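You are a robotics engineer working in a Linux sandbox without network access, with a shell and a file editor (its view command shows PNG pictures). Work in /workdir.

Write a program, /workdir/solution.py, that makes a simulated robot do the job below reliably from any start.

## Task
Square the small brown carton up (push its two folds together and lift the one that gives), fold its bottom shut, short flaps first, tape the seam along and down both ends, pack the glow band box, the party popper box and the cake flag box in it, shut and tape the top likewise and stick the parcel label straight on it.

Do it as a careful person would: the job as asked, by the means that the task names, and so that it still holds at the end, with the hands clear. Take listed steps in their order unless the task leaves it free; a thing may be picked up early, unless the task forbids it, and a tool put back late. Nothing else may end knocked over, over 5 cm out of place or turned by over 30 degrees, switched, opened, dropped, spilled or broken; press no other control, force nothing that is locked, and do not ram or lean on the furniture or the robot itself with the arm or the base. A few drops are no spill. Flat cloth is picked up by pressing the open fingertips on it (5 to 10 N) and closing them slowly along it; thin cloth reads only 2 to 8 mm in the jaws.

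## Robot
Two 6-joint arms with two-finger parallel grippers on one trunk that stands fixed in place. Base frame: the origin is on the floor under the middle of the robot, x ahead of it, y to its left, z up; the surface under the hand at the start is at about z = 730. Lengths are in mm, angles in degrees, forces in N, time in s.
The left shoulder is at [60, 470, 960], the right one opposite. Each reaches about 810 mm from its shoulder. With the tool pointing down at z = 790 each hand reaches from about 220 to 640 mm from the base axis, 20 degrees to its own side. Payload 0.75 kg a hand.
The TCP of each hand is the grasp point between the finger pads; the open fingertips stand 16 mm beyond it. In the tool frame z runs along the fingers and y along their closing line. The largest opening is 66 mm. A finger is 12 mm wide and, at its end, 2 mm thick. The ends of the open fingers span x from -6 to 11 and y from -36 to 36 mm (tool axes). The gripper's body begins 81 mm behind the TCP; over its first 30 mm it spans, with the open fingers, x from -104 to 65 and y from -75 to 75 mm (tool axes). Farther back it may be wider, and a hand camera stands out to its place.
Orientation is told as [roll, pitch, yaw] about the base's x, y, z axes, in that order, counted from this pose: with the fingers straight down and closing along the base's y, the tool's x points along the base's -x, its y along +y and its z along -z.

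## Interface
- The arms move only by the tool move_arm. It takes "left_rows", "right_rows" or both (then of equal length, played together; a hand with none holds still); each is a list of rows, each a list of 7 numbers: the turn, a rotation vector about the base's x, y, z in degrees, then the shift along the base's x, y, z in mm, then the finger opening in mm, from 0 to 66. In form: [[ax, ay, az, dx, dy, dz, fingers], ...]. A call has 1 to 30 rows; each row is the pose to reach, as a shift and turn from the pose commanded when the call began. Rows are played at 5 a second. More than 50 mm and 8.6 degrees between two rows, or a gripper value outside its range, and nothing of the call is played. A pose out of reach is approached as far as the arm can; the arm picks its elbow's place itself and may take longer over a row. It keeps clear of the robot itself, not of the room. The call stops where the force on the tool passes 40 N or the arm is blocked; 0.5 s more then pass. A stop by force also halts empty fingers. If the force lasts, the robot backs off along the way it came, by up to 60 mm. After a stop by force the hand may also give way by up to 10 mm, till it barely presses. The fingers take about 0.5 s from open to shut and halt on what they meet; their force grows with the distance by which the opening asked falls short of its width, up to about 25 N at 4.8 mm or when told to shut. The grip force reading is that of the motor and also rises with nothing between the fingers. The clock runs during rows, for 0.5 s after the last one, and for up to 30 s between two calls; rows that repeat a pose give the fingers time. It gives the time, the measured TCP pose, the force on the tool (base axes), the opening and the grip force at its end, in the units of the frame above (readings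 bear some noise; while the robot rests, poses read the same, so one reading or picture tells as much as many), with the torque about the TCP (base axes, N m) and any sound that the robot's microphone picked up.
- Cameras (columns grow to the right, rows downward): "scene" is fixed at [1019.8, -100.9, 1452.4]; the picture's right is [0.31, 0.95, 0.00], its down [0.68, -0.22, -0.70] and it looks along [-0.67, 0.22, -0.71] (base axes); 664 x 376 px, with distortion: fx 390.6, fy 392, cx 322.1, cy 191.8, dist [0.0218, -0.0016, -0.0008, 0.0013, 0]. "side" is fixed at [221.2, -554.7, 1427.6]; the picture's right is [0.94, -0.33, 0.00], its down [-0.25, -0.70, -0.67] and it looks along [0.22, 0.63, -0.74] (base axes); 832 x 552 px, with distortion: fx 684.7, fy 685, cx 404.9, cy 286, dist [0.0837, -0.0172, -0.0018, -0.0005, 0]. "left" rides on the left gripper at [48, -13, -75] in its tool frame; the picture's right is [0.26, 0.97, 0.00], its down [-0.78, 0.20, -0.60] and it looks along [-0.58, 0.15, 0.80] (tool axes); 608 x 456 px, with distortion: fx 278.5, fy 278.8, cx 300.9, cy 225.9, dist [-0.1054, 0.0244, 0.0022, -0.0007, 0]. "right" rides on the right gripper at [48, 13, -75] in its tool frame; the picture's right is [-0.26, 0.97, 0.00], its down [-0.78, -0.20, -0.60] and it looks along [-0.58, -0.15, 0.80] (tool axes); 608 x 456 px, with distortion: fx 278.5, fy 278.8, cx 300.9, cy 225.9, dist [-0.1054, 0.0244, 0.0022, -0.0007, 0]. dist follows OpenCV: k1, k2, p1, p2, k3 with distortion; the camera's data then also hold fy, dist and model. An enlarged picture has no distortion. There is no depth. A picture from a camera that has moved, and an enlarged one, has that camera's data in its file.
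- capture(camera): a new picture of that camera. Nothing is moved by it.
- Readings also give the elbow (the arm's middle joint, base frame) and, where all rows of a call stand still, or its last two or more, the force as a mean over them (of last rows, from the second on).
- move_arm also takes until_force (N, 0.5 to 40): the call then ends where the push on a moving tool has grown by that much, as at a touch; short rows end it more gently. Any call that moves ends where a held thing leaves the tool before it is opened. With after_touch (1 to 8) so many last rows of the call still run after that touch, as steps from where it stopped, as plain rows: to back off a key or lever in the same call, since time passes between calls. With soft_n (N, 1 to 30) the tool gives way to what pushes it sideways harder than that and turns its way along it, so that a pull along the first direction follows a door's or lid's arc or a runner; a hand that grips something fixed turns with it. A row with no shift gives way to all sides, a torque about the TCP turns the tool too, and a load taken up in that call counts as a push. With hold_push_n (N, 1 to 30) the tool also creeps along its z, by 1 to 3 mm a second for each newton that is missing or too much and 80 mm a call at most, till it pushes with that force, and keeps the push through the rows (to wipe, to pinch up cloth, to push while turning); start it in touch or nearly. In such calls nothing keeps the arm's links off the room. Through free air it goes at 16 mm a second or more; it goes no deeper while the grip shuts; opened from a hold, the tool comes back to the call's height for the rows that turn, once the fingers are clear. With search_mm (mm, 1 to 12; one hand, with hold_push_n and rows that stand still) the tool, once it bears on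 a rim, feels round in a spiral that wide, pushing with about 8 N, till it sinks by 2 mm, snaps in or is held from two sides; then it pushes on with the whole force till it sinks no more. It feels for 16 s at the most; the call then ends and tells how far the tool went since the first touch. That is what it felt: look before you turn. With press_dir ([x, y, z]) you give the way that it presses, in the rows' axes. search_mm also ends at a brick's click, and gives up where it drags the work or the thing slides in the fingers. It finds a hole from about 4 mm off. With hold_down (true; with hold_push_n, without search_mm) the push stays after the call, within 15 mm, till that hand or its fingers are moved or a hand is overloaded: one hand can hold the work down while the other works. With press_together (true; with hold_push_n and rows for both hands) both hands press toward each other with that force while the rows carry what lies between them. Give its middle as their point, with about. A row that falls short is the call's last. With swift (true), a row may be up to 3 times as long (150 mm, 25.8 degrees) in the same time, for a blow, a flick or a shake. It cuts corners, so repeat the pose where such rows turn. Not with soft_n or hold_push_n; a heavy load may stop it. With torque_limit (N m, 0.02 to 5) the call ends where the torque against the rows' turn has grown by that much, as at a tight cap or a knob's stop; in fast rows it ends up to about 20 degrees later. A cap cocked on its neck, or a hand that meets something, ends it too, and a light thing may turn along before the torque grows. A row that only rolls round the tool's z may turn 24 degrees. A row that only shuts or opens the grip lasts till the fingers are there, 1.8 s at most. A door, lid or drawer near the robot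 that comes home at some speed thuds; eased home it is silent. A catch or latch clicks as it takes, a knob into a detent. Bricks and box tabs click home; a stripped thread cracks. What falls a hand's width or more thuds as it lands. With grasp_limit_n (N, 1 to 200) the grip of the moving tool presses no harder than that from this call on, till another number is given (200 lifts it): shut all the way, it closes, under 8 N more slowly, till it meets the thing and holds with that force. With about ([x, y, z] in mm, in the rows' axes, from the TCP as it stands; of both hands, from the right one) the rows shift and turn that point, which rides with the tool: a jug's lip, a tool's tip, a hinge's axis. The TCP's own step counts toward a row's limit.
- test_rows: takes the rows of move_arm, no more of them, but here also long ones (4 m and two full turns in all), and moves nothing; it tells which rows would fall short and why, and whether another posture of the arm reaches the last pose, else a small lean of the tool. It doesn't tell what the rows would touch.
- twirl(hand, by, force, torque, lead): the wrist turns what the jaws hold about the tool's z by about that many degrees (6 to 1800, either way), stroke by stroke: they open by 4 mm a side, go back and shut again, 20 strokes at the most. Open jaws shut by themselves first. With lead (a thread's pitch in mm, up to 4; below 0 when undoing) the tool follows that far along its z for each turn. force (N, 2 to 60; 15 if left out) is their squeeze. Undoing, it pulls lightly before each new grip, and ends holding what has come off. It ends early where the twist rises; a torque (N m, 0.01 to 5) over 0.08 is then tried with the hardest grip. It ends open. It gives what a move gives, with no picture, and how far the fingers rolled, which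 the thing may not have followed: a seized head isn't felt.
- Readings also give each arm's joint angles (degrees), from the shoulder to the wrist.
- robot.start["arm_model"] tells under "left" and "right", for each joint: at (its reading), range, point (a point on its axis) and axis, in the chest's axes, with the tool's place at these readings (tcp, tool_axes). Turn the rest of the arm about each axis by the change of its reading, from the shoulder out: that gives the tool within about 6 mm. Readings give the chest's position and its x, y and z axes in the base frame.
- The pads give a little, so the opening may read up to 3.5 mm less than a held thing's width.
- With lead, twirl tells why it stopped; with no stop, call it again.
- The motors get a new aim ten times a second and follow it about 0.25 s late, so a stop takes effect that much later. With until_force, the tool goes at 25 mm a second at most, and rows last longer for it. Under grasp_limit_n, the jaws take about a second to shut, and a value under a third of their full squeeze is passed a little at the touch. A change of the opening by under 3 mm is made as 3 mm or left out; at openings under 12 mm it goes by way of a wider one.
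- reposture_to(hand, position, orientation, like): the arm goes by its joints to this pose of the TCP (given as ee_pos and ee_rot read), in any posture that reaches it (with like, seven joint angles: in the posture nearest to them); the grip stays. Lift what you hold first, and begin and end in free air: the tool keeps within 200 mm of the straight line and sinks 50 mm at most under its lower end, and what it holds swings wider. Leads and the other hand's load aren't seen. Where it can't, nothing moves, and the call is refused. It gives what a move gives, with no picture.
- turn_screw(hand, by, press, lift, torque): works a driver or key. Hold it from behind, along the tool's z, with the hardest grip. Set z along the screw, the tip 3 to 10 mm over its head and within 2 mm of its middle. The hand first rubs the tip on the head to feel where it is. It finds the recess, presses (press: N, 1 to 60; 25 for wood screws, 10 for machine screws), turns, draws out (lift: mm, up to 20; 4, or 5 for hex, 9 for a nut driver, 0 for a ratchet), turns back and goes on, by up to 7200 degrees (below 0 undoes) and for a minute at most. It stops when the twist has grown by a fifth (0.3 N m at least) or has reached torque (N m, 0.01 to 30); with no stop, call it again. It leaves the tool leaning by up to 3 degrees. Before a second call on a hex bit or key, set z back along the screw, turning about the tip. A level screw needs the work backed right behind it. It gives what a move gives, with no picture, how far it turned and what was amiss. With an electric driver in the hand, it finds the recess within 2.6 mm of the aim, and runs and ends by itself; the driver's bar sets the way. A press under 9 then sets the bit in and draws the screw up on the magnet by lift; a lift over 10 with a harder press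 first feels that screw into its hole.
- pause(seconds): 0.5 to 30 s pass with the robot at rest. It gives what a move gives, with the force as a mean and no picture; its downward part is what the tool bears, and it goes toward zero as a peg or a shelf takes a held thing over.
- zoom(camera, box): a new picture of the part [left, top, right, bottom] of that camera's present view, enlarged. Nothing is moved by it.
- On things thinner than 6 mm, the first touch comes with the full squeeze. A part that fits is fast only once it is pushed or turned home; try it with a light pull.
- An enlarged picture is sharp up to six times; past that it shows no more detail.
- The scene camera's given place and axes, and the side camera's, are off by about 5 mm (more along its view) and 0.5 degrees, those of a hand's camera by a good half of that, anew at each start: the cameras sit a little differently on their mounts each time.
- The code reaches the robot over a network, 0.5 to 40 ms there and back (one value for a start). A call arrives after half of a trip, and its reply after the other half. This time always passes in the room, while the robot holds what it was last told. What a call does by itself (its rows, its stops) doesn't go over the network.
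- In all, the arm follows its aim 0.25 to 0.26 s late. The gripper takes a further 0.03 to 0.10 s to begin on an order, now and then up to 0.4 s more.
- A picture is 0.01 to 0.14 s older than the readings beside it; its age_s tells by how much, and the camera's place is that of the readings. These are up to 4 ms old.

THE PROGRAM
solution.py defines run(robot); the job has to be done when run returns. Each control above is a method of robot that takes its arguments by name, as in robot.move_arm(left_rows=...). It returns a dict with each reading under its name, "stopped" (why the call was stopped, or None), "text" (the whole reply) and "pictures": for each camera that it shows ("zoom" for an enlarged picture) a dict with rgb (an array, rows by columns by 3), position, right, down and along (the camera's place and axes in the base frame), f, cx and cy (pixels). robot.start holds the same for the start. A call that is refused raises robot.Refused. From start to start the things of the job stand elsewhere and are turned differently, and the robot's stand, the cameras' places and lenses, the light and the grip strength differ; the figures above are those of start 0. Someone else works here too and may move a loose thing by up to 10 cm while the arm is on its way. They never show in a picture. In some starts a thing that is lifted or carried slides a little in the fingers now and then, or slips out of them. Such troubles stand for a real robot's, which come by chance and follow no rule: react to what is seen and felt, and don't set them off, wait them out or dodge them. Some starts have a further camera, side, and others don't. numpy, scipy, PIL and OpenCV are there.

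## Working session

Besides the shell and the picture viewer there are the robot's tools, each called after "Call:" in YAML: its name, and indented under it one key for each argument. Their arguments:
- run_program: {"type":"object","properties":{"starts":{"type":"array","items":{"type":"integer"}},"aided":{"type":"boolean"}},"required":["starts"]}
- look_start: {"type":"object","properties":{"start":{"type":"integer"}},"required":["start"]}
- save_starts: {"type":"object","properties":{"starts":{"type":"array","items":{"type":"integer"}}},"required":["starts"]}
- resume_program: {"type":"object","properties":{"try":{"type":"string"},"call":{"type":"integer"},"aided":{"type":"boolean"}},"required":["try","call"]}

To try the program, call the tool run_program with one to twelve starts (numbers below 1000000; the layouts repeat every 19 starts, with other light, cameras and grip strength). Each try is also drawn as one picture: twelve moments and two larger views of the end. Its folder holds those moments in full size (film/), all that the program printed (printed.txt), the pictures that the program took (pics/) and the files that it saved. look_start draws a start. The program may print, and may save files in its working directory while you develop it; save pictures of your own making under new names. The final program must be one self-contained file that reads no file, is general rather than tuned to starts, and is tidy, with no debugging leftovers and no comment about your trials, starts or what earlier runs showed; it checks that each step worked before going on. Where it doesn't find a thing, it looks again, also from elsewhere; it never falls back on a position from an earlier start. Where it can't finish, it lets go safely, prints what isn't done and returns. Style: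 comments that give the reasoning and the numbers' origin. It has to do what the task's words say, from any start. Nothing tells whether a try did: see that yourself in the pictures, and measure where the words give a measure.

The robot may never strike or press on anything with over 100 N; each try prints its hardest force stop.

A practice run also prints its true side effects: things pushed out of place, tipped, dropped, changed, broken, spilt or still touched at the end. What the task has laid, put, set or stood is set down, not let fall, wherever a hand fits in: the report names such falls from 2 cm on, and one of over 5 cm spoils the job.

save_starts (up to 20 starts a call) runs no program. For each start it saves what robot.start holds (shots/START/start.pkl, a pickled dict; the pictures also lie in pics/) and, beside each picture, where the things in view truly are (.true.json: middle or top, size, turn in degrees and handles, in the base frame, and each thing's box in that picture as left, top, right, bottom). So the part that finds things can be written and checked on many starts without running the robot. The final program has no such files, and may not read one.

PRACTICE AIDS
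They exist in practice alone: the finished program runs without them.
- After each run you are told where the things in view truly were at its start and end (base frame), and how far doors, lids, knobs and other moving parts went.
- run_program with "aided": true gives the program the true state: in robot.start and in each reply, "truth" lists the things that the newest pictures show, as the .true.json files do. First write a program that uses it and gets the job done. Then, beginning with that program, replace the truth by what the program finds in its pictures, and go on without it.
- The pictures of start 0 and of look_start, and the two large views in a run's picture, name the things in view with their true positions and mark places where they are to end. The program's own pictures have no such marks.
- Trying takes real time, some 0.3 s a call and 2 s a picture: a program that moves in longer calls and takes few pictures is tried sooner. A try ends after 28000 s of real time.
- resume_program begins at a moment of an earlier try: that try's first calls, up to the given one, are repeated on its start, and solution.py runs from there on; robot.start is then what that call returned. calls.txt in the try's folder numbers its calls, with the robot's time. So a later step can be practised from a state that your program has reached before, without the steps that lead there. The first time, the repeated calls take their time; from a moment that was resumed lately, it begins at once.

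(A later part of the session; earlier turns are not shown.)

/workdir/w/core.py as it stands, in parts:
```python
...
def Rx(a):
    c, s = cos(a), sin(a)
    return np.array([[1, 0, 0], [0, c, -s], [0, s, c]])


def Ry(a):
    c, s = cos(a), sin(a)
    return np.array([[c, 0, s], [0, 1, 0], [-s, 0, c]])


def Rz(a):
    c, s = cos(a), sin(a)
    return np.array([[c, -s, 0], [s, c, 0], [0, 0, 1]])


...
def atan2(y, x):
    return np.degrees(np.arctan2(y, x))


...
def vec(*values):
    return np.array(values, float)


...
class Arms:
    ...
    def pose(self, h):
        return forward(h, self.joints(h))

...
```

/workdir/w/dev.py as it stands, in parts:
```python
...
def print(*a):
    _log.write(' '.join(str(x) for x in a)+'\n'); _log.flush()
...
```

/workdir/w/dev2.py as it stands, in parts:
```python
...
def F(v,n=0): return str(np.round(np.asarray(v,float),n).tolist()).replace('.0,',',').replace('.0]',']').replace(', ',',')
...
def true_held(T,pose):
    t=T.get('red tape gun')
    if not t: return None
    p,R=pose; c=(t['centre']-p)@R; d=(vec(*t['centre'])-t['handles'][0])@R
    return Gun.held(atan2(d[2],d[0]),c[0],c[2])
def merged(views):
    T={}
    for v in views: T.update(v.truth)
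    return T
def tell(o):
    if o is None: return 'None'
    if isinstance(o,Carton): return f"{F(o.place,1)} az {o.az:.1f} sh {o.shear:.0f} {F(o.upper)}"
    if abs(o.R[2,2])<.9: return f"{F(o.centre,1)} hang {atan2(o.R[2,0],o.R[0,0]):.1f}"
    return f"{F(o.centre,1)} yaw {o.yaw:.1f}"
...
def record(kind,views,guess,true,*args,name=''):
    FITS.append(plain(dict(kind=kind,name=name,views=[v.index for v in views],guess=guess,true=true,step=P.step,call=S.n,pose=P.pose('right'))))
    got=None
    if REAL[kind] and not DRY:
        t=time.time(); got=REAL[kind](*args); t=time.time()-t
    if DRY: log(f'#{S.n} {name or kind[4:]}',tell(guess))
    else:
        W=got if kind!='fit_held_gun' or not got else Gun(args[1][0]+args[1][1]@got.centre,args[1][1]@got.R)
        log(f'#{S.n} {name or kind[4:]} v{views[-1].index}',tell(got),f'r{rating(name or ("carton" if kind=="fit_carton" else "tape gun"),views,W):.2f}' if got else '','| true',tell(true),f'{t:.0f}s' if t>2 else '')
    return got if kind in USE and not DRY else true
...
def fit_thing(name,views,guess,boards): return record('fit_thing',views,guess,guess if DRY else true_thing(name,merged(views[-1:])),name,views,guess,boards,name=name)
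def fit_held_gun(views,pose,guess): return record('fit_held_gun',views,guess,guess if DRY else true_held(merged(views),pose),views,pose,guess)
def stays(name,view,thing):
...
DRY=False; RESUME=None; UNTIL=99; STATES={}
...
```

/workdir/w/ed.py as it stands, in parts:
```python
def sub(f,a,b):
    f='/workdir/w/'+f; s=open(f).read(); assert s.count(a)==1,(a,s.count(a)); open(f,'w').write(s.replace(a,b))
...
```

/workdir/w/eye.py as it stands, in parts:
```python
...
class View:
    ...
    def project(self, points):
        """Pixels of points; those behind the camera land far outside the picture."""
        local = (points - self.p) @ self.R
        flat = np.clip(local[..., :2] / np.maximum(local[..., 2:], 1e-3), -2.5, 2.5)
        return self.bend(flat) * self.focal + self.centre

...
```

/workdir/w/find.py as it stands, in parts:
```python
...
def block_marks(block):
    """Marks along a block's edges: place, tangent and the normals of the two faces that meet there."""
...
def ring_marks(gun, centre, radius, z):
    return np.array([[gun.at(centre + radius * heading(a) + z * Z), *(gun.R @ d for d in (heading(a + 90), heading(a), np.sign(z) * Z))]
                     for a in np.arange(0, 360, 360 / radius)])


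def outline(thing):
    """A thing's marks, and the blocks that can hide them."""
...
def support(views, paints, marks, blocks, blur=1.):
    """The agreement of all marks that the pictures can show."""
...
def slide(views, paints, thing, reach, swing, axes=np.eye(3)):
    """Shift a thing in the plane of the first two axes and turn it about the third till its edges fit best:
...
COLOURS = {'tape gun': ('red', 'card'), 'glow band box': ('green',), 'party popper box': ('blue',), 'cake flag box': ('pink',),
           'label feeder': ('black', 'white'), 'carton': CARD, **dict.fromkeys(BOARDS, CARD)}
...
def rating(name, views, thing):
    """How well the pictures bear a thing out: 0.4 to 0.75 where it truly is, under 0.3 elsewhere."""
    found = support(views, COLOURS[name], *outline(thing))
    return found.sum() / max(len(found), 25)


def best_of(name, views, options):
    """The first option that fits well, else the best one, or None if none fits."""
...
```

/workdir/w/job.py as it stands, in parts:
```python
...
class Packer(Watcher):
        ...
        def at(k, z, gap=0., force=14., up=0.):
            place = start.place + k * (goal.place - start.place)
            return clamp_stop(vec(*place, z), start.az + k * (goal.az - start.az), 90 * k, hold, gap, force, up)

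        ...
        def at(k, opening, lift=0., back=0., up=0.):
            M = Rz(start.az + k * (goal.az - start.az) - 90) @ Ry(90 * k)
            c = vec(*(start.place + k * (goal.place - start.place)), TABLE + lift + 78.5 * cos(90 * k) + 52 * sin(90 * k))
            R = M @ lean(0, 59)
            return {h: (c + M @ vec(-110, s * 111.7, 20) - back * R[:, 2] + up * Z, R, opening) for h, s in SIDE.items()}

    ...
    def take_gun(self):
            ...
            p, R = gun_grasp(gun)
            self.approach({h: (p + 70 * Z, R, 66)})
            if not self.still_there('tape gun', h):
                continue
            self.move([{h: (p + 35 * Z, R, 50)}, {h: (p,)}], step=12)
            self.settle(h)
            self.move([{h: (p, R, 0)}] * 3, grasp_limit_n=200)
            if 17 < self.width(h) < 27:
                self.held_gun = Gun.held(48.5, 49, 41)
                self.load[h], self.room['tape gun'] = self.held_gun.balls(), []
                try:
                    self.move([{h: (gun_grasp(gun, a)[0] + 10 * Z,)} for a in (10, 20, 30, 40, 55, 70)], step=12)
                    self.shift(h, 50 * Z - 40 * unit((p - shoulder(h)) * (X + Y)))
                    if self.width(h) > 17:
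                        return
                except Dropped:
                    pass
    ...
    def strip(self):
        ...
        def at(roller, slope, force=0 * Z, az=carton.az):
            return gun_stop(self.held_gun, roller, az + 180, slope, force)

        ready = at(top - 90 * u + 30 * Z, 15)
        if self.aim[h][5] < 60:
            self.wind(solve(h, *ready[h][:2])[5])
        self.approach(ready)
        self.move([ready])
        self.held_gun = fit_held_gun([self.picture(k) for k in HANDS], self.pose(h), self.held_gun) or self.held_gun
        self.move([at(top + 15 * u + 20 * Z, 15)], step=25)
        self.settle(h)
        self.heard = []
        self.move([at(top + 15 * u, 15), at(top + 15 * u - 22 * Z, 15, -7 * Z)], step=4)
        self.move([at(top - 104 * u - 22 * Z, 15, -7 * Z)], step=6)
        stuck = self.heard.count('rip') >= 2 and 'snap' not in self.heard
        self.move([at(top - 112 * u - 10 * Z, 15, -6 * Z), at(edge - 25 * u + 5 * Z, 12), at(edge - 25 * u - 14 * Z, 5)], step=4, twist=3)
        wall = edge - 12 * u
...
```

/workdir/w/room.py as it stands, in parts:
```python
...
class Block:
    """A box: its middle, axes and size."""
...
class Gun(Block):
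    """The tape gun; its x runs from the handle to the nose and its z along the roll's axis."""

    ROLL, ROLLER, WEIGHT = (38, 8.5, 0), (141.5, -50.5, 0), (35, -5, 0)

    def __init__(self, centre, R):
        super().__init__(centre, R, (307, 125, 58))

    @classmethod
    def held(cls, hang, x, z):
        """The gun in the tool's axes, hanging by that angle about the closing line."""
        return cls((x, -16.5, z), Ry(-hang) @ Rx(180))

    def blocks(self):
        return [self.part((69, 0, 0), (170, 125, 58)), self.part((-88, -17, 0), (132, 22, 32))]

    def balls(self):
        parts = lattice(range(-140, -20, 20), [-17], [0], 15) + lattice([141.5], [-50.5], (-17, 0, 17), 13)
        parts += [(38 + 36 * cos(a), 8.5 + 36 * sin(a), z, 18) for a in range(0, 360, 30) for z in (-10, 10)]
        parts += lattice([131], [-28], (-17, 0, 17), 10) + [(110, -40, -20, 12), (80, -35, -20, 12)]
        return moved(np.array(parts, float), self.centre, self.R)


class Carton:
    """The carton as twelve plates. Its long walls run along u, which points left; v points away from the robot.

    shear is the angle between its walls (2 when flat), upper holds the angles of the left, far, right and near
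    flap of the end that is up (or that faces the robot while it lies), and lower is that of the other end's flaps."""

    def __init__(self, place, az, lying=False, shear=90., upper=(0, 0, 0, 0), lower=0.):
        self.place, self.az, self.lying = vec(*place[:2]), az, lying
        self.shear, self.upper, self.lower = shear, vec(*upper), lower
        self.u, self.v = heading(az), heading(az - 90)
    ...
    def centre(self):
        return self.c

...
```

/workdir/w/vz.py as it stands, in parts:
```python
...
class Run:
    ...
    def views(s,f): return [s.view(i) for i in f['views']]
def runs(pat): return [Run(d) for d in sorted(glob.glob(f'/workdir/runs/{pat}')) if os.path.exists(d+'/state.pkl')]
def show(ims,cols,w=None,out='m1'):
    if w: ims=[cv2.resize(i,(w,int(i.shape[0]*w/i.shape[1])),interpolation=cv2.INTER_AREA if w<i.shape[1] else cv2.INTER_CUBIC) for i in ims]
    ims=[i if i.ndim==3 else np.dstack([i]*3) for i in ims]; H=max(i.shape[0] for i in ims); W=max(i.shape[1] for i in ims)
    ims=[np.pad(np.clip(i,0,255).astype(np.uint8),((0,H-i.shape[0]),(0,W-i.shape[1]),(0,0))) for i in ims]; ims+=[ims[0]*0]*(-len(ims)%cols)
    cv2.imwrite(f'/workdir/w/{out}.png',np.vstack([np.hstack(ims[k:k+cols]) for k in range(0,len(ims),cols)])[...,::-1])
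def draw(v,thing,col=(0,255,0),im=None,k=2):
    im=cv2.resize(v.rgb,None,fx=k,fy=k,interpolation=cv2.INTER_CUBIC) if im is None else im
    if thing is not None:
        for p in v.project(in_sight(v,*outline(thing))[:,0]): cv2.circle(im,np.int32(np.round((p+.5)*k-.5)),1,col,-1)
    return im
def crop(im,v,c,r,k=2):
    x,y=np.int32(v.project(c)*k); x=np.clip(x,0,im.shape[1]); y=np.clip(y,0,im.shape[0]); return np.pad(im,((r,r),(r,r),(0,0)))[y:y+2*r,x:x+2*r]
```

```bash
cd /workdir; cat w/find.py; cat w/vz.py
```

```text
# ---------------------------------------------------------------- finding things

# Hue (degrees) and least saturation of each paint, in a picture balanced so that the table is grey.
PAINTS = {'card': (18, 44, .25), 'green': (85, 170, .22), 'blue': (195, 250, .22), 'pink': (315, 378, .16), 'red': (340, 376, .3)}


def sample(image, pixels):
    """An image's values at pixels, and zero outside of it."""
    flat = np.float32(pixels).reshape(-1, 2)
    rows = np.pad(flat, ((0, -len(flat) % 512), (0, 0))).reshape(-1, 512, 2)
    values = cv2.remap(image, rows, None, cv2.INTER_LINEAR) if len(flat) else image[:0]
    return values.reshape(-1, *image.shape[2:])[:len(flat)].reshape(pixels.shape[:-1] + image.shape[2:])


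@functools.lru_cache(30)
def balanced(view):
    """The picture in parts of the table's colour, which takes out exposure and colour cast."""
    rgb = cv2.GaussianBlur(np.float32(view.rgb), (0, 0), .7)
    pixels = view.project(np.array(lattice(range(220, 590, 12), range(-540, 720, 12), [TABLE], 0), float)[:, :3])
    seen = sample(rgb, pixels)[sample(view.free, pixels) > 0]
    grey = seen[(seen.min(1) > 70) & (seen[:, 0] < 1.08 * seen[:, 2]) & (seen[:, 0] > .7 * seen[:, 2])]
    return rgb / np.float32(np.median(grey, 0) if len(grey) > 20 else (175, 180, 200))


@functools.lru_cache(100)
def painted(view, paint):
    """Where the picture has that paint."""
    hue, saturation, value = cv2.split(cv2.cvtColor(balanced(view), cv2.COLOR_RGB2HSV))
    if paint in PAINTS:
        low, high, least = PAINTS[paint]
        mask = ((hue - low) % 360 < high - low) & (saturation > least) & (value > .12)
    else:
        grey = saturation < .25
        mask = {'black': grey & (value < .55), 'white': grey & (value > 1.1), 'odd': (value > 1.15) | (saturation > .3) & (value > .4)}[paint]
    return np.uint8(255) * (mask & (view.free > 0))


@functools.lru_cache(36)
def edges(view, paints, blur):
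    """Thin ridges along the edges near these paints, as cosine and sine of twice their normal's direction."""
    if blur:
        wide = cv2.GaussianBlur(edges(view, paints, 0), (0, 0), blur) * np.hypot(1, blur / .8)
        return np.float32(wide / np.maximum(1, np.linalg.norm(wide, axis=2, keepdims=True)))
    image = np.log(balanced(view) + .15)
    gx, gy = cv2.Sobel(image, -1, 1, 0, scale=1 / 8), cv2.Sobel(image, -1, 0, 1, scale=1 / 8)
    power = (gx * gx + gy * gy).sum(2)
    near = cv2.dilate(np.max([painted(view, paint) for paint in paints], 0), np.ones((5, 5))) > 0
    weight = near * cv2.erode(view.free, np.ones((5, 5))) / (cv2.dilate(power, np.ones((3, 3))) + .035 ** 2)
    return np.float32(np.dstack([(gx * gx - gy * gy).sum(2), 2 * (gx * gy).sum(2)]) * weight[..., None])


def block_marks(block):
    """Marks along a block's edges: place, tangent and the normals of the two faces that meet there."""
    marks = []
    for i, j, k in ((0, 1, 2), (1, 2, 0), (2, 0, 1)):
        count = int(block.half[i] / 4)
        along = np.linspace(-1, 1, 2 * count + 1)[1::2, None] * block.half[i] * block.R[:, i]
        for a, b in itertools.product((block.R[:, j], -block.R[:, j]), (block.R[:, k], -block.R[:, k])):
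            marks.append(np.c_[block.centre + a * block.half[j] + b * block.half[k] + along, np.tile(np.r_[block.R[:, i], a, b], (count, 1))])
    return np.vstack(marks).reshape(-1, 4, 3)


def ring_marks(gun, centre, radius, z):
    return np.array([[gun.at(centre + radius * heading(a) + z * Z), *(gun.R @ d for d in (heading(a + 90), heading(a), np.sign(z) * Z))]
                     for a in np.arange(0, 360, 360 / radius)])


def outline(thing):
    """A thing's marks, and the blocks that can hide them."""
    if isinstance(thing, Gun):
        handle = thing.part((-87.5, -16, 0), (131, 19, 28))
        rings = [ring_marks(thing, Gun.ROLL, radius, z) for radius, z in ((54, 24), (54, -24), (37.5, 25))]
        roll = [Block(thing.at(Gun.ROLL), thing.R @ Rz(a), (103, 28, 47)) for a in range(0, 180, 30)]
        return np.vstack([block_marks(handle)] * 2 + rings), [handle] + roll
    blocks = [thing.part((5.2, 0, -.5), (107.5, 120, 74)), thing.label()] if isinstance(thing, Feeder) else thing.blocks()
    return np.vstack([block_marks(block) for block in blocks]), blocks


def in_sight(view, marks, blocks):
    """Those of the marks that face the camera with nothing in between."""
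    rays = view.p - marks[:, 0]
    facing = np.einsum('nkj,nj->nk', marks[:, 2:], rays).max(1) > 0
    marks, rays = marks[facing], rays[facing]
    R, centre, half = (np.array([getattr(b, name) for b in blocks]) for name in ('R', 'centre', 'half'))
    start, step = (marks[:, 0] - centre[:, None]) @ R, rays @ R + 1e-9
    reach = np.abs(np.maximum(half - .1, .05)[:, None] / step)
    enter, leave = (-start / step - reach).max(2), (-start / step + reach).min(2)
    return marks[~((enter < leave) & (leave > 0) & (enter < 1)).any(0)]


def agreement(view, paints, blur, points, tangents):
    """For points (..., n, 3) with tangents (n, 3): how well the picture has an edge there, from -1 to 1."""
    middle = points.reshape(-1, *tangents.shape).mean(0)
    along = view.project(middle + tangents) - view.project(middle)
    twice = 2 * atan2(along[:, 1], along[:, 0])
    found = sample(edges(view, paints, blur), view.project(points))
    return -found[..., 0] * cos(twice) - found[..., 1] * sin(twice)


def support(views, paints, marks, blocks, blur=1.):
    """The agreement of all marks that the pictures can show."""
    found = []
    for view in views:
        shown = in_sight(view, marks, blocks)
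        shown = shown[sample(view.free, view.project(shown[:, 0])) > 0]
        found.append(agreement(view, paints, blur, shown[:, 0], shown[:, 1]) if len(shown) else [])
    return np.concatenate(found)


def slide(views, paints, thing, reach, swing, axes=np.eye(3)):
    """Shift a thing in the plane of the first two axes and turn it about the third till its edges fit best:
    first all over the given range on blurred edges, then ever nearer on sharper ones."""
    grain = np.median([norm(view.p - thing.centre) / view.focal[0] for view in views])
    for blur in (4., 2., 1., 1.):
        marks, blocks = outline(thing)
        radius = np.sqrt(((marks[:, 0] - thing.centre) ** 2).sum(1).mean())
        step = min(blur * grain, reach / 3)
        shifts = np.arange(-(reach // step), reach // step + 1) * step
        shifts = np.array([a * axes[:, 0] + b * axes[:, 1] for a in shifts for b in shifts])
        twist = min(np.degrees(step / radius), swing / 2)
        angles = np.arange(-(swing // twist), swing // twist + 1) * twist
        score = np.zeros((len(angles), len(shifts)))
        for view in views:
            shown = in_sight(view, marks, blocks)[::2 if blur > 2 else 1]
            for row, angle in zip(score, angles):
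                R = turn(axes[:, 2] * angle)
                points = thing.centre + (shown[:, 0] - thing.centre) @ R.T + shifts[:, None]
                row += agreement(view, paints, blur, points, shown[:, 1] @ R.T).sum(1) if len(shown) else 0
        i, j = np.unravel_index(score.argmax(), score.shape)
        thing, reach, swing = thing.moved(shifts[j], turn(axes[:, 2] * angles[i])), 1.2 * step, 1.2 * twist
    return thing


BOXES = {'glow band box': (180, 36, 36), 'party popper box': (110, 52, 42), 'cake flag box': (95, 50, 32)}
BOARDS = {'tape gun board': (350, 240, 9), 'order board': (160, 340, 9)}
CARD, ONE_WAY = ('card',), ('tape gun', 'label feeder')
# In the order of the search: what is found can't be taken for a later thing.
COLOURS = {'tape gun': ('red', 'card'), 'glow band box': ('green',), 'party popper box': ('blue',), 'cake flag box': ('pink',),
           'label feeder': ('black', 'white'), 'carton': CARD, **dict.fromkeys(BOARDS, CARD)}
# The table as a grid of cells of 4 mm.
CELLS = np.stack(np.meshgrid(np.arange(140., 720, 4), np.arange(-620., 760, 4), [0.], indexing='ij'), -1)[:, :, 0]


def make(name, place=(0, 0), yaw=0., floor=TABLE + 9):
    """A thing as it lies on a board, or on another floor."""
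    if name == 'carton':
        return Carton(place, 90 + wrap(yaw, 180), lying=True, shear=2.)
    if name in ONE_WAY:
        kind, height = (Gun, 29) if name == 'tape gun' else (Feeder, 37.5)
        return kind(vec(*place, floor + height), Rz(yaw))
    size = {**BOXES, **BOARDS}[name]
    return Block(vec(*place, (TABLE if name in BOARDS else floor) + size[2] / 2), Rz(yaw), size)


def patches(name, thing):
    """A thing's painted patches, each as a block whose middle is at the level where it is best seen."""
    if name == 'tape gun':
        return [('red', thing.part((38, 8.5, 25), (64, 64, 0))), ('red', thing.part((-87.5, -16, 10), (131, 21, 0)))]
    if name == 'label feeder':
        return [('black', thing.part((0, 0, -30), (118, 120, 0))), ('white', thing.label())]
    if name == 'carton':
        return [('card', Block(thing.c, Rz(thing.az - 90), (253, 372, 0)))]
    if name in BOXES:
        return [(COLOURS[name][0], thing), ('white', thing.part((0, 0, thing.half[2]), (66, 2 * thing.half[1] - 12, 0)))]
    return [('card', thing)]


def within(block, points, by=0.):
    """Whether points lie over or under a level block that is grown by so much."""
    return (np.abs((points - block.centre) @ block.R)[..., :2] < block.half[:2] + by).all(-1)


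def plan_view(views, paint, level):
    """For each cell the share of the pictures that show that paint there, at that level."""
    points, votes, count = CELLS + level * Z, 0, .3
    for view in views:
        pixels = view.project(points)
        seen = (sample(view.free, pixels) > 0) * np.clip(3 * (view.p[2] - level) / np.linalg.norm(points - view.p, axis=2) - 1, 0, 1)
        votes, count = votes + seen * sample(painted(view, paint), pixels) / 255, count + seen
    return np.float32(votes / count)


def candidates(views, name, area):
    """Places and turns within an area of cells at which the plan view is like a thing: each of its patches
    painted, and a rim round that not. The best comes first, and the others differ from it in their turn."""
    parts, found = patches(name, make(name)), []
    maps = [plan_view(views, paint, block.centre[2]) * area for paint, block in parts]
    size = int(max(norm(block.half) + norm(block.centre[:2]) for _, block in parts) / 4) + 5
    grid, period = CELLS[:2 * size + 1, :2 * size + 1] - CELLS[size, size], 360 if name in ONE_WAY else 180
    for yaw in range(0, period, 6):
        points, score = grid @ Rz(yaw), 1
        for (_, block), share in zip(parts, maps):
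            inside = within(block, points)
            rim = within(block, points, 16) & ~inside
            kernel = inside / inside.sum() - .6 * rim / rim.sum()
            score = score * np.maximum(cv2.filter2D(share, -1, kernel, borderType=cv2.BORDER_CONSTANT), 0)
        found.append((score.max(), yaw, tuple(CELLS[np.unravel_index(score.argmax(), score.shape)][:2])))
    least = max(.4 * max(found)[0], .02)
    while found and max(found)[0] > least:
        _, yaw, place = max(found)
        yield place, yaw
        found = [other for other in found if abs(wrap(other[1] - yaw, period)) > 25]


def rating(name, views, thing):
    """How well the pictures bear a thing out: 0.4 to 0.75 where it truly is, under 0.3 elsewhere."""
    found = support(views, COLOURS[name], *outline(thing))
    return found.sum() / max(len(found), 25)


def best_of(name, views, options):
    """The first option that fits well, else the best one, or None if none fits."""
    best, least = None, .36
    for thing in options:
        value = rating(name, views, thing)
        if value > least:
            best, least = thing, value
        if value > .47:
            break
    return best


def showing(views, place, count=6):
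    """The nearest pictures that show a place, and not from too low."""
    good = [view for view in views if sample(view.free, view.project(place)[None])[0] and unit(view.p - place)[2] > .45]
    return sorted(good, key=lambda view: norm(view.p - place))[:count]


def search(views, name, area, boards=None):
    """A thing, wherever it lies within an area of cells, or None. It lies on a board unless the boards say otherwise."""
    guesses = [make(name, place, yaw) for place, yaw in itertools.islice(candidates(views, name, area), 5)]
    if boards:
        guesses = [make(name, g.centre[:2], g.yaw, TABLE + 9 * any(within(b, g.centre) for b in boards)) for g in guesses]
    near = showing(views, guesses[0].centre) if guesses else []
    return best_of(name, near, (slide(near, COLOURS[name], guess, 30, 14) for guess in guesses)) if near else None


def find_things(views):
    """All things of the job that the pictures show."""
    things, area = {}, CELLS[..., 0] > 170
    for name in COLOURS:
        thing = search(views, name, area)
        if thing:
            things[name] = thing
            if COLOURS[name][0] in ('red', 'card'):
                area = area & ~np.any([within(block, CELLS, 6) for _, block in patches(name, thing)], 0)
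    return things


def strangers(views, things):
    """Whatever else lies on the table, as blocks; their height is taken as 60 mm."""
    odd = plan_view(views, 'odd', TABLE + 15) > .6
    for name, thing in things.items():
        odd &= ~within(patches(name, thing)[0][1] if name == 'carton' else thing, CELLS, 30)
    count, labels = cv2.connectedComponents(cv2.morphologyEx(np.uint8(odd), cv2.MORPH_OPEN, np.ones((7, 7))))
    boxes = [cv2.minAreaRect(np.float32(CELLS[labels == k][:, :2])) for k in range(1, count)]
    return [Block((*middle, TABLE + 30), Rz(yaw), (*size, 60)) for middle, size, yaw in boxes if size[0] * size[1] > 2500]


def fit_thing(name, views, guess, boards):
    """A thing at or near its last place, or as far off as someone may have moved it."""
    near = best_of(name, views, [slide(views, COLOURS[name], guess, 14, 6)])
    if near and rating(name, views, near) > .45:
        return near
    far = search(views, name, np.linalg.norm((CELLS - guess.centre)[..., :2], axis=2) < 170 + guess.half[0], boards)
    return best_of(name, views, [thing for thing in (far, near) if thing])


def stays(name, view, thing):
    """Whether one more picture still has the thing in its place."""
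    seen = slide([view], COLOURS[name], thing, 9, 3)
    return norm(seen.centre - thing.centre) < 7 and rating(name, [view], seen) > .3


def fit_held_gun(views, pose, guess):
    """The gun in the tool's axes. Between the pads it can only slide and swing about the closing line."""
    p, R = pose
    gun = slide(views, COLOURS['tape gun'], Gun(p + R @ guess.centre, R @ guess.R), 20, 12, R[:, [2, 0, 1]])
    return best_of('tape gun', views, [gun]) and Gun((gun.centre - p) @ R, R.T @ gun.R)


def refine_carton(views, guess, reach, swing):
    """The carton's place, shear and flap angles, beginning with a guess."""
    def merit(option, part=slice(None)):
        blocks = option.blocks()
        found = support(views, CARD, np.vstack([block_marks(block) for block in blocks[part]]), blocks, 1.5)
        return (found - .25).sum() - .04 * np.abs(option.upper - guess.upper).sum()

    def sheared(shear):
        """While it lies, most of what is seen is the upper wall, so that one is kept in its place."""
        return carton.but(shear=shear, place=carton.place + carton.lying * 75 * (cos(shear) - cos(carton.shear)) * carton.u[:2])

    carton = slide(views, CARD, guess, reach, swing)
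    for changes, wide in ((np.arange(-24, 25, 4), True), (np.arange(-4, 5, 2), False)):
        if guess.shear > 15 and not guess.lower:
            carton = max((sheared(carton.shear + change / 2) for change in changes), key=merit)
        for k in (1, 3, 0, 2) * (not guess.lying):
            if k % 2 or min(carton.upper[1::2]) < 60:
                angles = np.arange(-30, 96 if k % 2 else 126, 5) if wide else carton.upper[k] + changes
                carton = max((carton.but(upper=np.where(np.arange(4) == k, angle, carton.upper)) for angle in angles),
                             key=lambda option: merit(option, slice(3 * k + 1, 3 * k + 2)))
        carton = slide(views, CARD, carton, changes[-1] / 2, changes[-1] / 6)
    return carton


def fit_carton(views, guess):
    """The carton as the pictures show it, or None. If it isn't as expected, it is sought farther off,
    and an open tube also at other shears."""
    near = refine_carton(views, guess, 45, 12)
    if rating('carton', views, near) > .42:
        return near
    shears = (2, 20, 40, 60, 80) if guess.lying and not guess.lower else (guess.shear,)
    return best_of('carton', views, itertools.chain([near], (refine_carton(views, guess.but(shear=a), 120, 24) for a in shears)))
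"""offline vision tools"""
import pickle,glob,time,sys,os
for f in('core','room','eye','find','job'):
    if os.path.exists(f'/workdir/w/{f}.py'): exec(compile(open(f'/workdir/w/{f}.py').read(),f+'.py','exec'))
_s=open('/workdir/w/dev2.py').read(); exec(_s[_s.index('def F('):_s.index('class Spy')]); exec(_s[_s.index('def live('):_s.index('REAL=')])
np.set_printoptions(precision=2,suppress=True,linewidth=170)
class Run:
    def __init__(s,d):
        s.d=d if os.path.exists(d) else glob.glob(f'/workdir/runs/{d}')[0]; D=pickle.load(open(s.d+'/state.pkl','rb')); s.D=D; s.name=os.path.basename(s.d)
        s.fits=live(D['fits']); s.shots={x['index']:x for x in live(D['shots'])}
        s.pics=[p for p in sorted(glob.glob(s.d+'/pics/*.png'),key=lambda p:int(os.path.basename(p).split('_')[0])) if not os.path.basename(p).startswith('000')]
    def view(s,i):
        v=object.__new__(View); v.__dict__.update(s.shots[i]); v.free=cv2.imdecode(v.free,0); v.rgb=cv2.imread(s.pics[i-1])[...,::-1].copy()
        assert v.name in s.pics[i-1]
        if v.state['step']==0 and i<=26:
            E=s.D['states'][1][2]['offset']; o=OTHER[v.name]; q=v.readings[o]+E[o]
            v.hide(arm_balls(o,q,66)); v.hide(np.c_[np.linspace(shoulder(o),links(o,q)[0],9),np.full(9,45)])
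        return v
    def views(s,f): return [s.view(i) for i in f['views']]
def runs(pat): return [Run(d) for d in sorted(glob.glob(f'/workdir/runs/{pat}')) if os.path.exists(d+'/state.pkl')]
def show(ims,cols,w=None,out='m1'):
    if w: ims=[cv2.resize(i,(w,int(i.shape[0]*w/i.shape[1])),interpolation=cv2.INTER_AREA if w<i.shape[1] else cv2.INTER_CUBIC) for i in ims]
    ims=[i if i.ndim==3 else np.dstack([i]*3) for i in ims]; H=max(i.shape[0] for i in ims); W=max(i.shape[1] for i in ims)
    ims=[np.pad(np.clip(i,0,255).astype(np.uint8),((0,H-i.shape[0]),(0,W-i.shape[1]),(0,0))) for i in ims]; ims+=[ims[0]*0]*(-len(ims)%cols)
    cv2.imwrite(f'/workdir/w/{out}.png',np.vstack([np.hstack(ims[k:k+cols]) for k in range(0,len(ims),cols)])[...,::-1])
def draw(v,thing,col=(0,255,0),im=None,k=2):
    im=cv2.resize(v.rgb,None,fx=k,fy=k,interpolation=cv2.INTER_CUBIC) if im is None else im
    if thing is not None:
        for p in v.project(in_sight(v,*outline(thing))[:,0]): cv2.circle(im,np.int32(np.round((p+.5)*k-.5)),1,col,-1)
    return im
def crop(im,v,c,r,k=2):
    x,y=np.int32(v.project(c)*k); x=np.clip(x,0,im.shape[1]); y=np.clip(y,0,im.shape[0]); return np.pad(im,((r,r),(r,r),(0,0)))[y:y+2*r,x:x+2*r]
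```

```bash
cd /workdir; cat > w/t9.py <<'E'
exec(open('/workdir/w/vz.py').read())
ims=[]
for r,k in (('080_start29',0),('080_start22',0),('080_start26',0)):
    R=Run(r); f=[f for f in R.fits if f['kind']=='fit_held_gun'][k]
    p,M=f['pose']; g=f['true']; W=Gun(p+M@g.centre,M@g.R)
    for v in R.views(f): ims.append(draw(v,W,k=1))
show(ims,2)
E
timeout 100 python3 w/t9.py
```

```text
(no output)
```

View /workdir/w/m1.png

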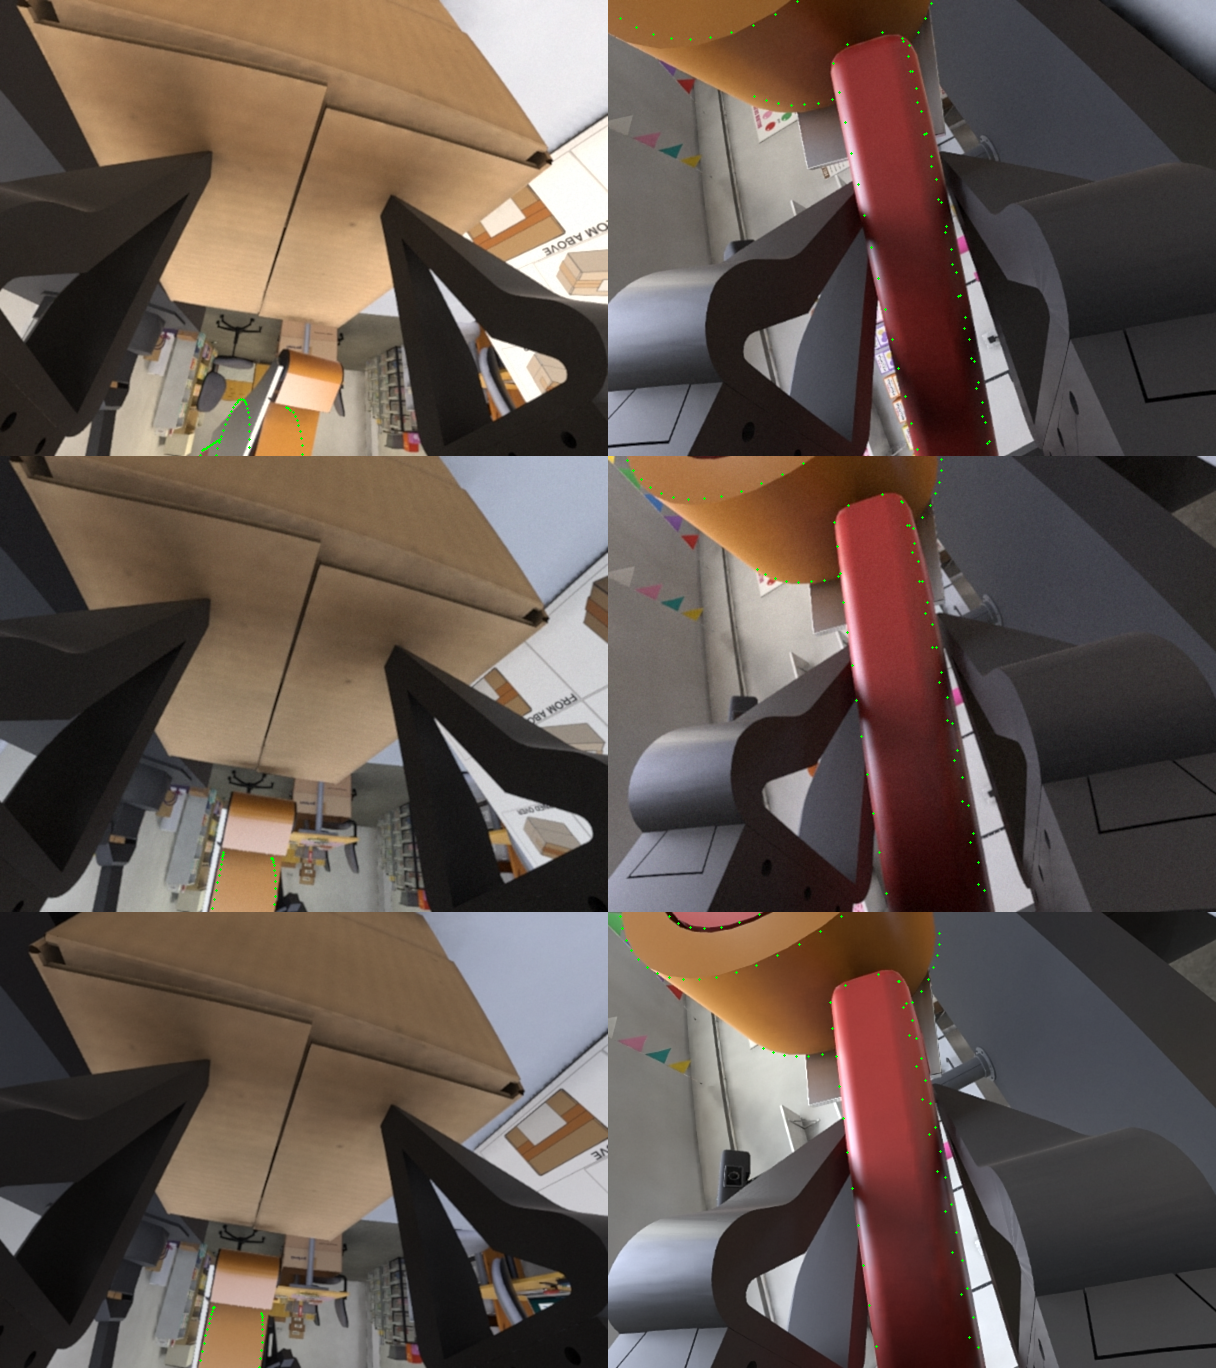

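```bash
cd /workdir; cat > w/t9.py <<'E'
exec(open('/workdir/w/vz.py').read())
ims=[]
def marks(g):
    m=[ring_marks(g,Gun.ROLLER,12,z) for z in(-24,24)]
    return np.vstack([x[:,0] for x in m]+[[g.at((131,-24.5,z))] for z in range(-24,25,6)])
for r,k in (('080_start29',0),('080_start22',0),('080_start26',0),('080_start26',2),('080_start22',3),('080_start26',3)):
    R=Run(r); f=[f for f in R.fits if f['kind']=='fit_held_gun'][k]
    p,M=f['pose']; g=f['true']; W=Gun(p+M@g.centre,M@g.R); v=R.views(f)[0]
    im=draw(v,W,k=4)
    for q in v.project(marks(W)): cv2.circle(im,np.int32(np.round((q+.5)*4-.5)),2,(0,0,255),-1)
    ims.append(crop(im,v,W.at((131,-24.5,0)),220,4)); print(r,k,tell(g),np.round((v.p-W.centre)@W.R))
show(ims,3)
E
timeout 100 python3 w/t9.py
```

```text
080_start29 0 [56.4,-16.5,34.7] hang 34.5 [ 350.   44. -110.]
080_start22 0 [52.6,-16.5,36.1] hang 47.3 [361.  43. -23.]
080_start26 0 [49.5,-16.5,36.6] hang 48.3 [370.  47. -10.]
080_start26 2 [44.4,-16.5,49.9] hang 57.2 [363.  44.  49.]
080_start22 3 [51.5,-16.5,44.1] hang 52.7 [356.  45.  12.]
080_start26 3 [48.9,-16.5,38] hang 49.2 [367.  41.  -3.]
```

View /workdir/w/m1.png

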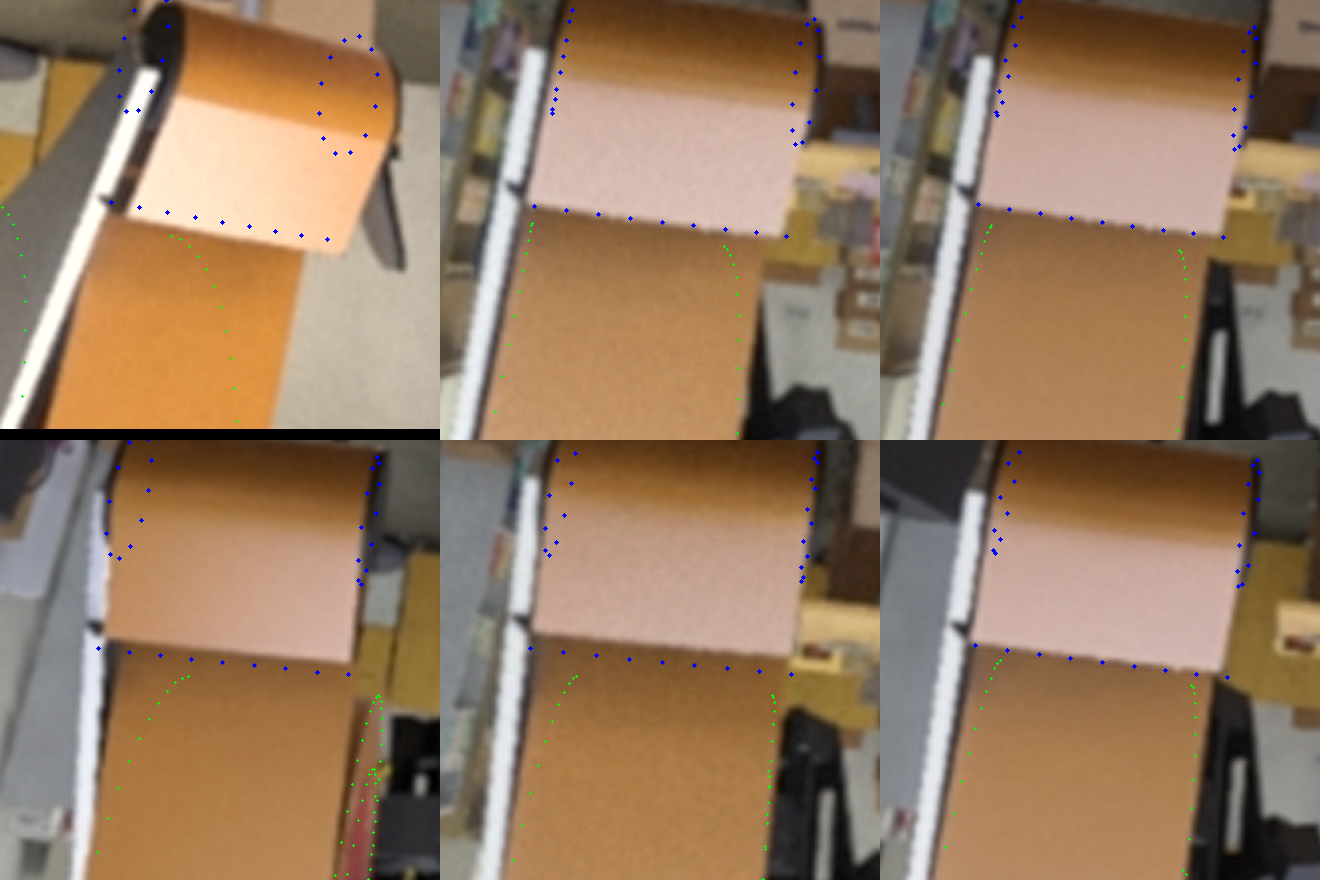

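```bash
cd /workdir/w; cat ed.py; python3 - <<'E'
from ed import sub, span
sub('room.py','''    @classmethod
    def held(cls, hang, x, z):
        """The gun in the tool's axes, hanging by that angle about the closing line."""
        return cls((x, -16.5, z), Ry(-hang) @ Rx(180))

''','')
sub('room.py','''class Carton:
''','''class HeldGun(Gun):
    """The gun between the pads. Its weight swings it about the closing line till its tail meets the gripper."""

    STOP = 48.5

    @classmethod
    def hanging(cls, angle):
        """The gun in the tool's axes."""
        R = Ry(-angle) @ Rx(180)
        return cls(R @ vec(63, 16.5, 9.5), R)

    @property
    def hang(self):
        return atan2(self.R[2, 0], self.R[0, 0])


class Carton:
''')
sub('find.py','''        return np.vstack([block_marks(handle)] * 2 + rings), [handle] + roll
''','''        if isinstance(thing, HeldGun):
            tab = Block(thing.at((140.5, -33.5, 0)), thing.R @ Rz(-43.5), (26, .2, 48))
            roller = [ring_marks(thing, Gun.ROLLER, 12, z) for z in (24, -24)]
            return np.vstack([block_marks(tab)] * 2 + roller + rings), [handle, tab] + roll
        return np.vstack([block_marks(handle)] * 2 + rings), [handle] + roll
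''')
s=open('find.py').read(); a=s.index('def fit_held_gun'); b=s.index('def refine_carton')
s=s[:a]+'''def fit_held_gun(views, pose):
    """The gun in the tool's axes. Between the pads it can only slide and swing about the closing line."""
    p, R = pose
    guesses = [HeldGun.hanging(angle) for angle in range(6, 61, 6)]
    fits = [slide(views, COLOURS['tape gun'], HeldGun(p + R @ g.centre, R @ g.R), 9, 4, R[:, [2, 0, 1]]) for g in guesses]
    gun = best_of('tape gun', views, [max(fits, key=lambda fit: support(views, COLOURS['tape gun'], *outline(fit)).sum())])
    return gun and HeldGun((gun.centre - p) @ R, R.T @ gun.R)


'''+s[b:]
open('find.py','w').write(s)
sub('dev2.py',"return Gun.held(atan2(d[2],d[0]),c[0],c[2])","return HeldGun((c[0],-16.5,c[2]),Ry(-atan2(d[2],d[0]))@Rx(180))")
sub('dev2.py',"def fit_held_gun(views,pose,guess): return record('fit_held_gun',views,guess,guess if DRY else true_held(merged(views),pose),views,pose,guess)","def fit_held_gun(views,pose): return record('fit_held_gun',views,P.held_gun,P.held_gun if DRY else true_held(merged(views),pose),views,pose)")
sub('dev2.py',"else Gun(args[1][0]","else HeldGun(args[1][0]")
sub('dev2.py',"if abs(o.R[2,2])<.9: return","if isinstance(o,HeldGun): return")
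sub('job.py',"Gun.held(48.5, 49, 41)","HeldGun.hanging(HeldGun.STOP)")
sub('job.py',"self.pose(h), self.held_gun) or self.held_gun","self.pose(h)) or self.held_gun")
E
cat > t9.py <<'E'
exec(open('/workdir/w/vz.py').read())
ims=[]
for R in runs(sys.argv[1]):
  for f in R.fits:
    if f['kind']!='fit_held_gun': continue
    p,M=f['pose']; g=f['true']; g=HeldGun(g.centre,g.R); V=R.views(f); t=time.time(); e=fit_held_gun(V,f['pose']); t=time.time()-t
    W=e and HeldGun(p+M@e.centre,M@e.R)
    print(R.name,f['call'],tell(e),e and f"r{rating('tape gun',V,W):.2f} ab {F((e.centre@e.R)[[0,2]],1)} roller diff {F((e.at(Gun.ROLLER)-g.at(Gun.ROLLER))@g.R,1)}",'|',tell(g),f'{t:.1f}s')
    if e: ims+=[crop(draw(V[0],W,k=3),V[0],W.at((131,-24.5,0)),130,3),draw(V[1],W,k=1)[:260,:400]]
show(ims[:16],4)
E
timeout 300 python3 t9.py '080*'
```

```text
def sub(f,a,b):
    f='/workdir/w/'+f; s=open(f).read(); assert s.count(a)==1,(a,s.count(a)); open(f,'w').write(s.replace(a,b))
def span(f,a,b,new):
    f='/workdir/w/'+f; s=open(f).read(); assert s.count(a)==1,(a,s.count(a)); i=s.index(a); j=s.index(b,i+1) if b else len(s); open(f,'w').write(s[:i]+new+s[j:])
080_start22 156 [49.2,-16.5,40.1] hang 45.7 r0.61 ab [63,7.2] roller diff [0.6,0,-1.2] | [52.6,-16.5,36.1] hang 47.3 0.4s
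080_start22 172 [59.6,-16.5,40.7] hang 46.0 r0.49 ab [70.7,14.7] roller diff [7.7,0,-4.3] | [54.7,-16.5,34.6] hang 44.6 0.4s
080_start22 188 [54.2,-16.5,36.8] hang 44.3 r0.47 ab [64.5,11.6] roller diff [1.6,-0,-3.8] | [54.9,-16.5,33.8] hang 43.9 0.4s
080_start22 265 [50.5,-16.5,54.6] hang 50.0 r0.63 ab [74.3,3.6] roller diff [7.6,0,-0.5] | [51.5,-16.5,44.1] hang 52.7 0.4s
080_start26 152 [49.9,-16.5,37.2] hang 48.5 r0.67 ab [60.9,12.8] roller diff [0.7,-0,-0.8] | [49.5,-16.5,36.6] hang 48.3 0.4s
080_start26 170 [61.4,-16.5,36.7] hang 51.0 r0.40 ab [67.2,24.6] roller diff [8.5,0,-6.5] | [50.9,-16.5,34.3] hang 46.1 0.4s
080_start26 248 [45.9,-16.5,53.2] hang 56.6 r0.68 ab [69.7,9] roller diff [3.6,-0,0.9] | [44.4,-16.5,49.9] hang 57.2 0.4s
080_start26 441 [45.8,-16.5,43.5] hang 47.3 r0.57 ab [63,4.2] roller diff [2.1,-0,-1.3] | [48.9,-16.5,38] hang 49.2 0.4s
080_start26 517 [48.8,-16.5,40.8] hang 50.0 r0.64 ab [62.6,11.2] roller diff [1.7,0,-2.1] | [48.7,-16.5,38.7] hang 49.7 0.4s
080_start29 155 [53.1,-16.5,28.8] hang 33.2 r0.52 ab [60.2,4.9] roller diff [-6.1,-0,6.2] | [56.4,-16.5,34.7] hang 34.5 0.5s
080_start29 171 [56.9,-16.5,20.8] hang 25.9 r0.60 ab [60.3,6.1] roller diff [-4.3,0,5.4] | [58.8,-16.5,26.6] hang 26.3 0.4s
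080_start29 189 [58.1,-16.5,13.2] hang 14.8 r0.39 ab [59.5,2.1] roller diff [-3.4,0,7.8] | [60.4,-16.5,16.7] hang 16.9 0.5s
080_start29 268 [53.5,-16.5,32] hang 33.9 r0.54 ab [62.3,3.3] roller diff [-4.7,0,5.9] | [56.5,-16.5,35.9] hang 35.7 0.4s
080_start29 282 [59.6,-16.5,36.8] hang 31.2 r0.58 ab [70.1,-0.6] roller diff [0.4,0,1.8] | [60.2,-16.5,35.1] hang 32.6 0.4s
080_start29 300 [62,-16.5,16.7] hang 19.5 r0.47 ab [64,5] roller diff [-3.2,0,6.1] | [63.3,-16.5,22.3] hang 20.1 0.4s
```

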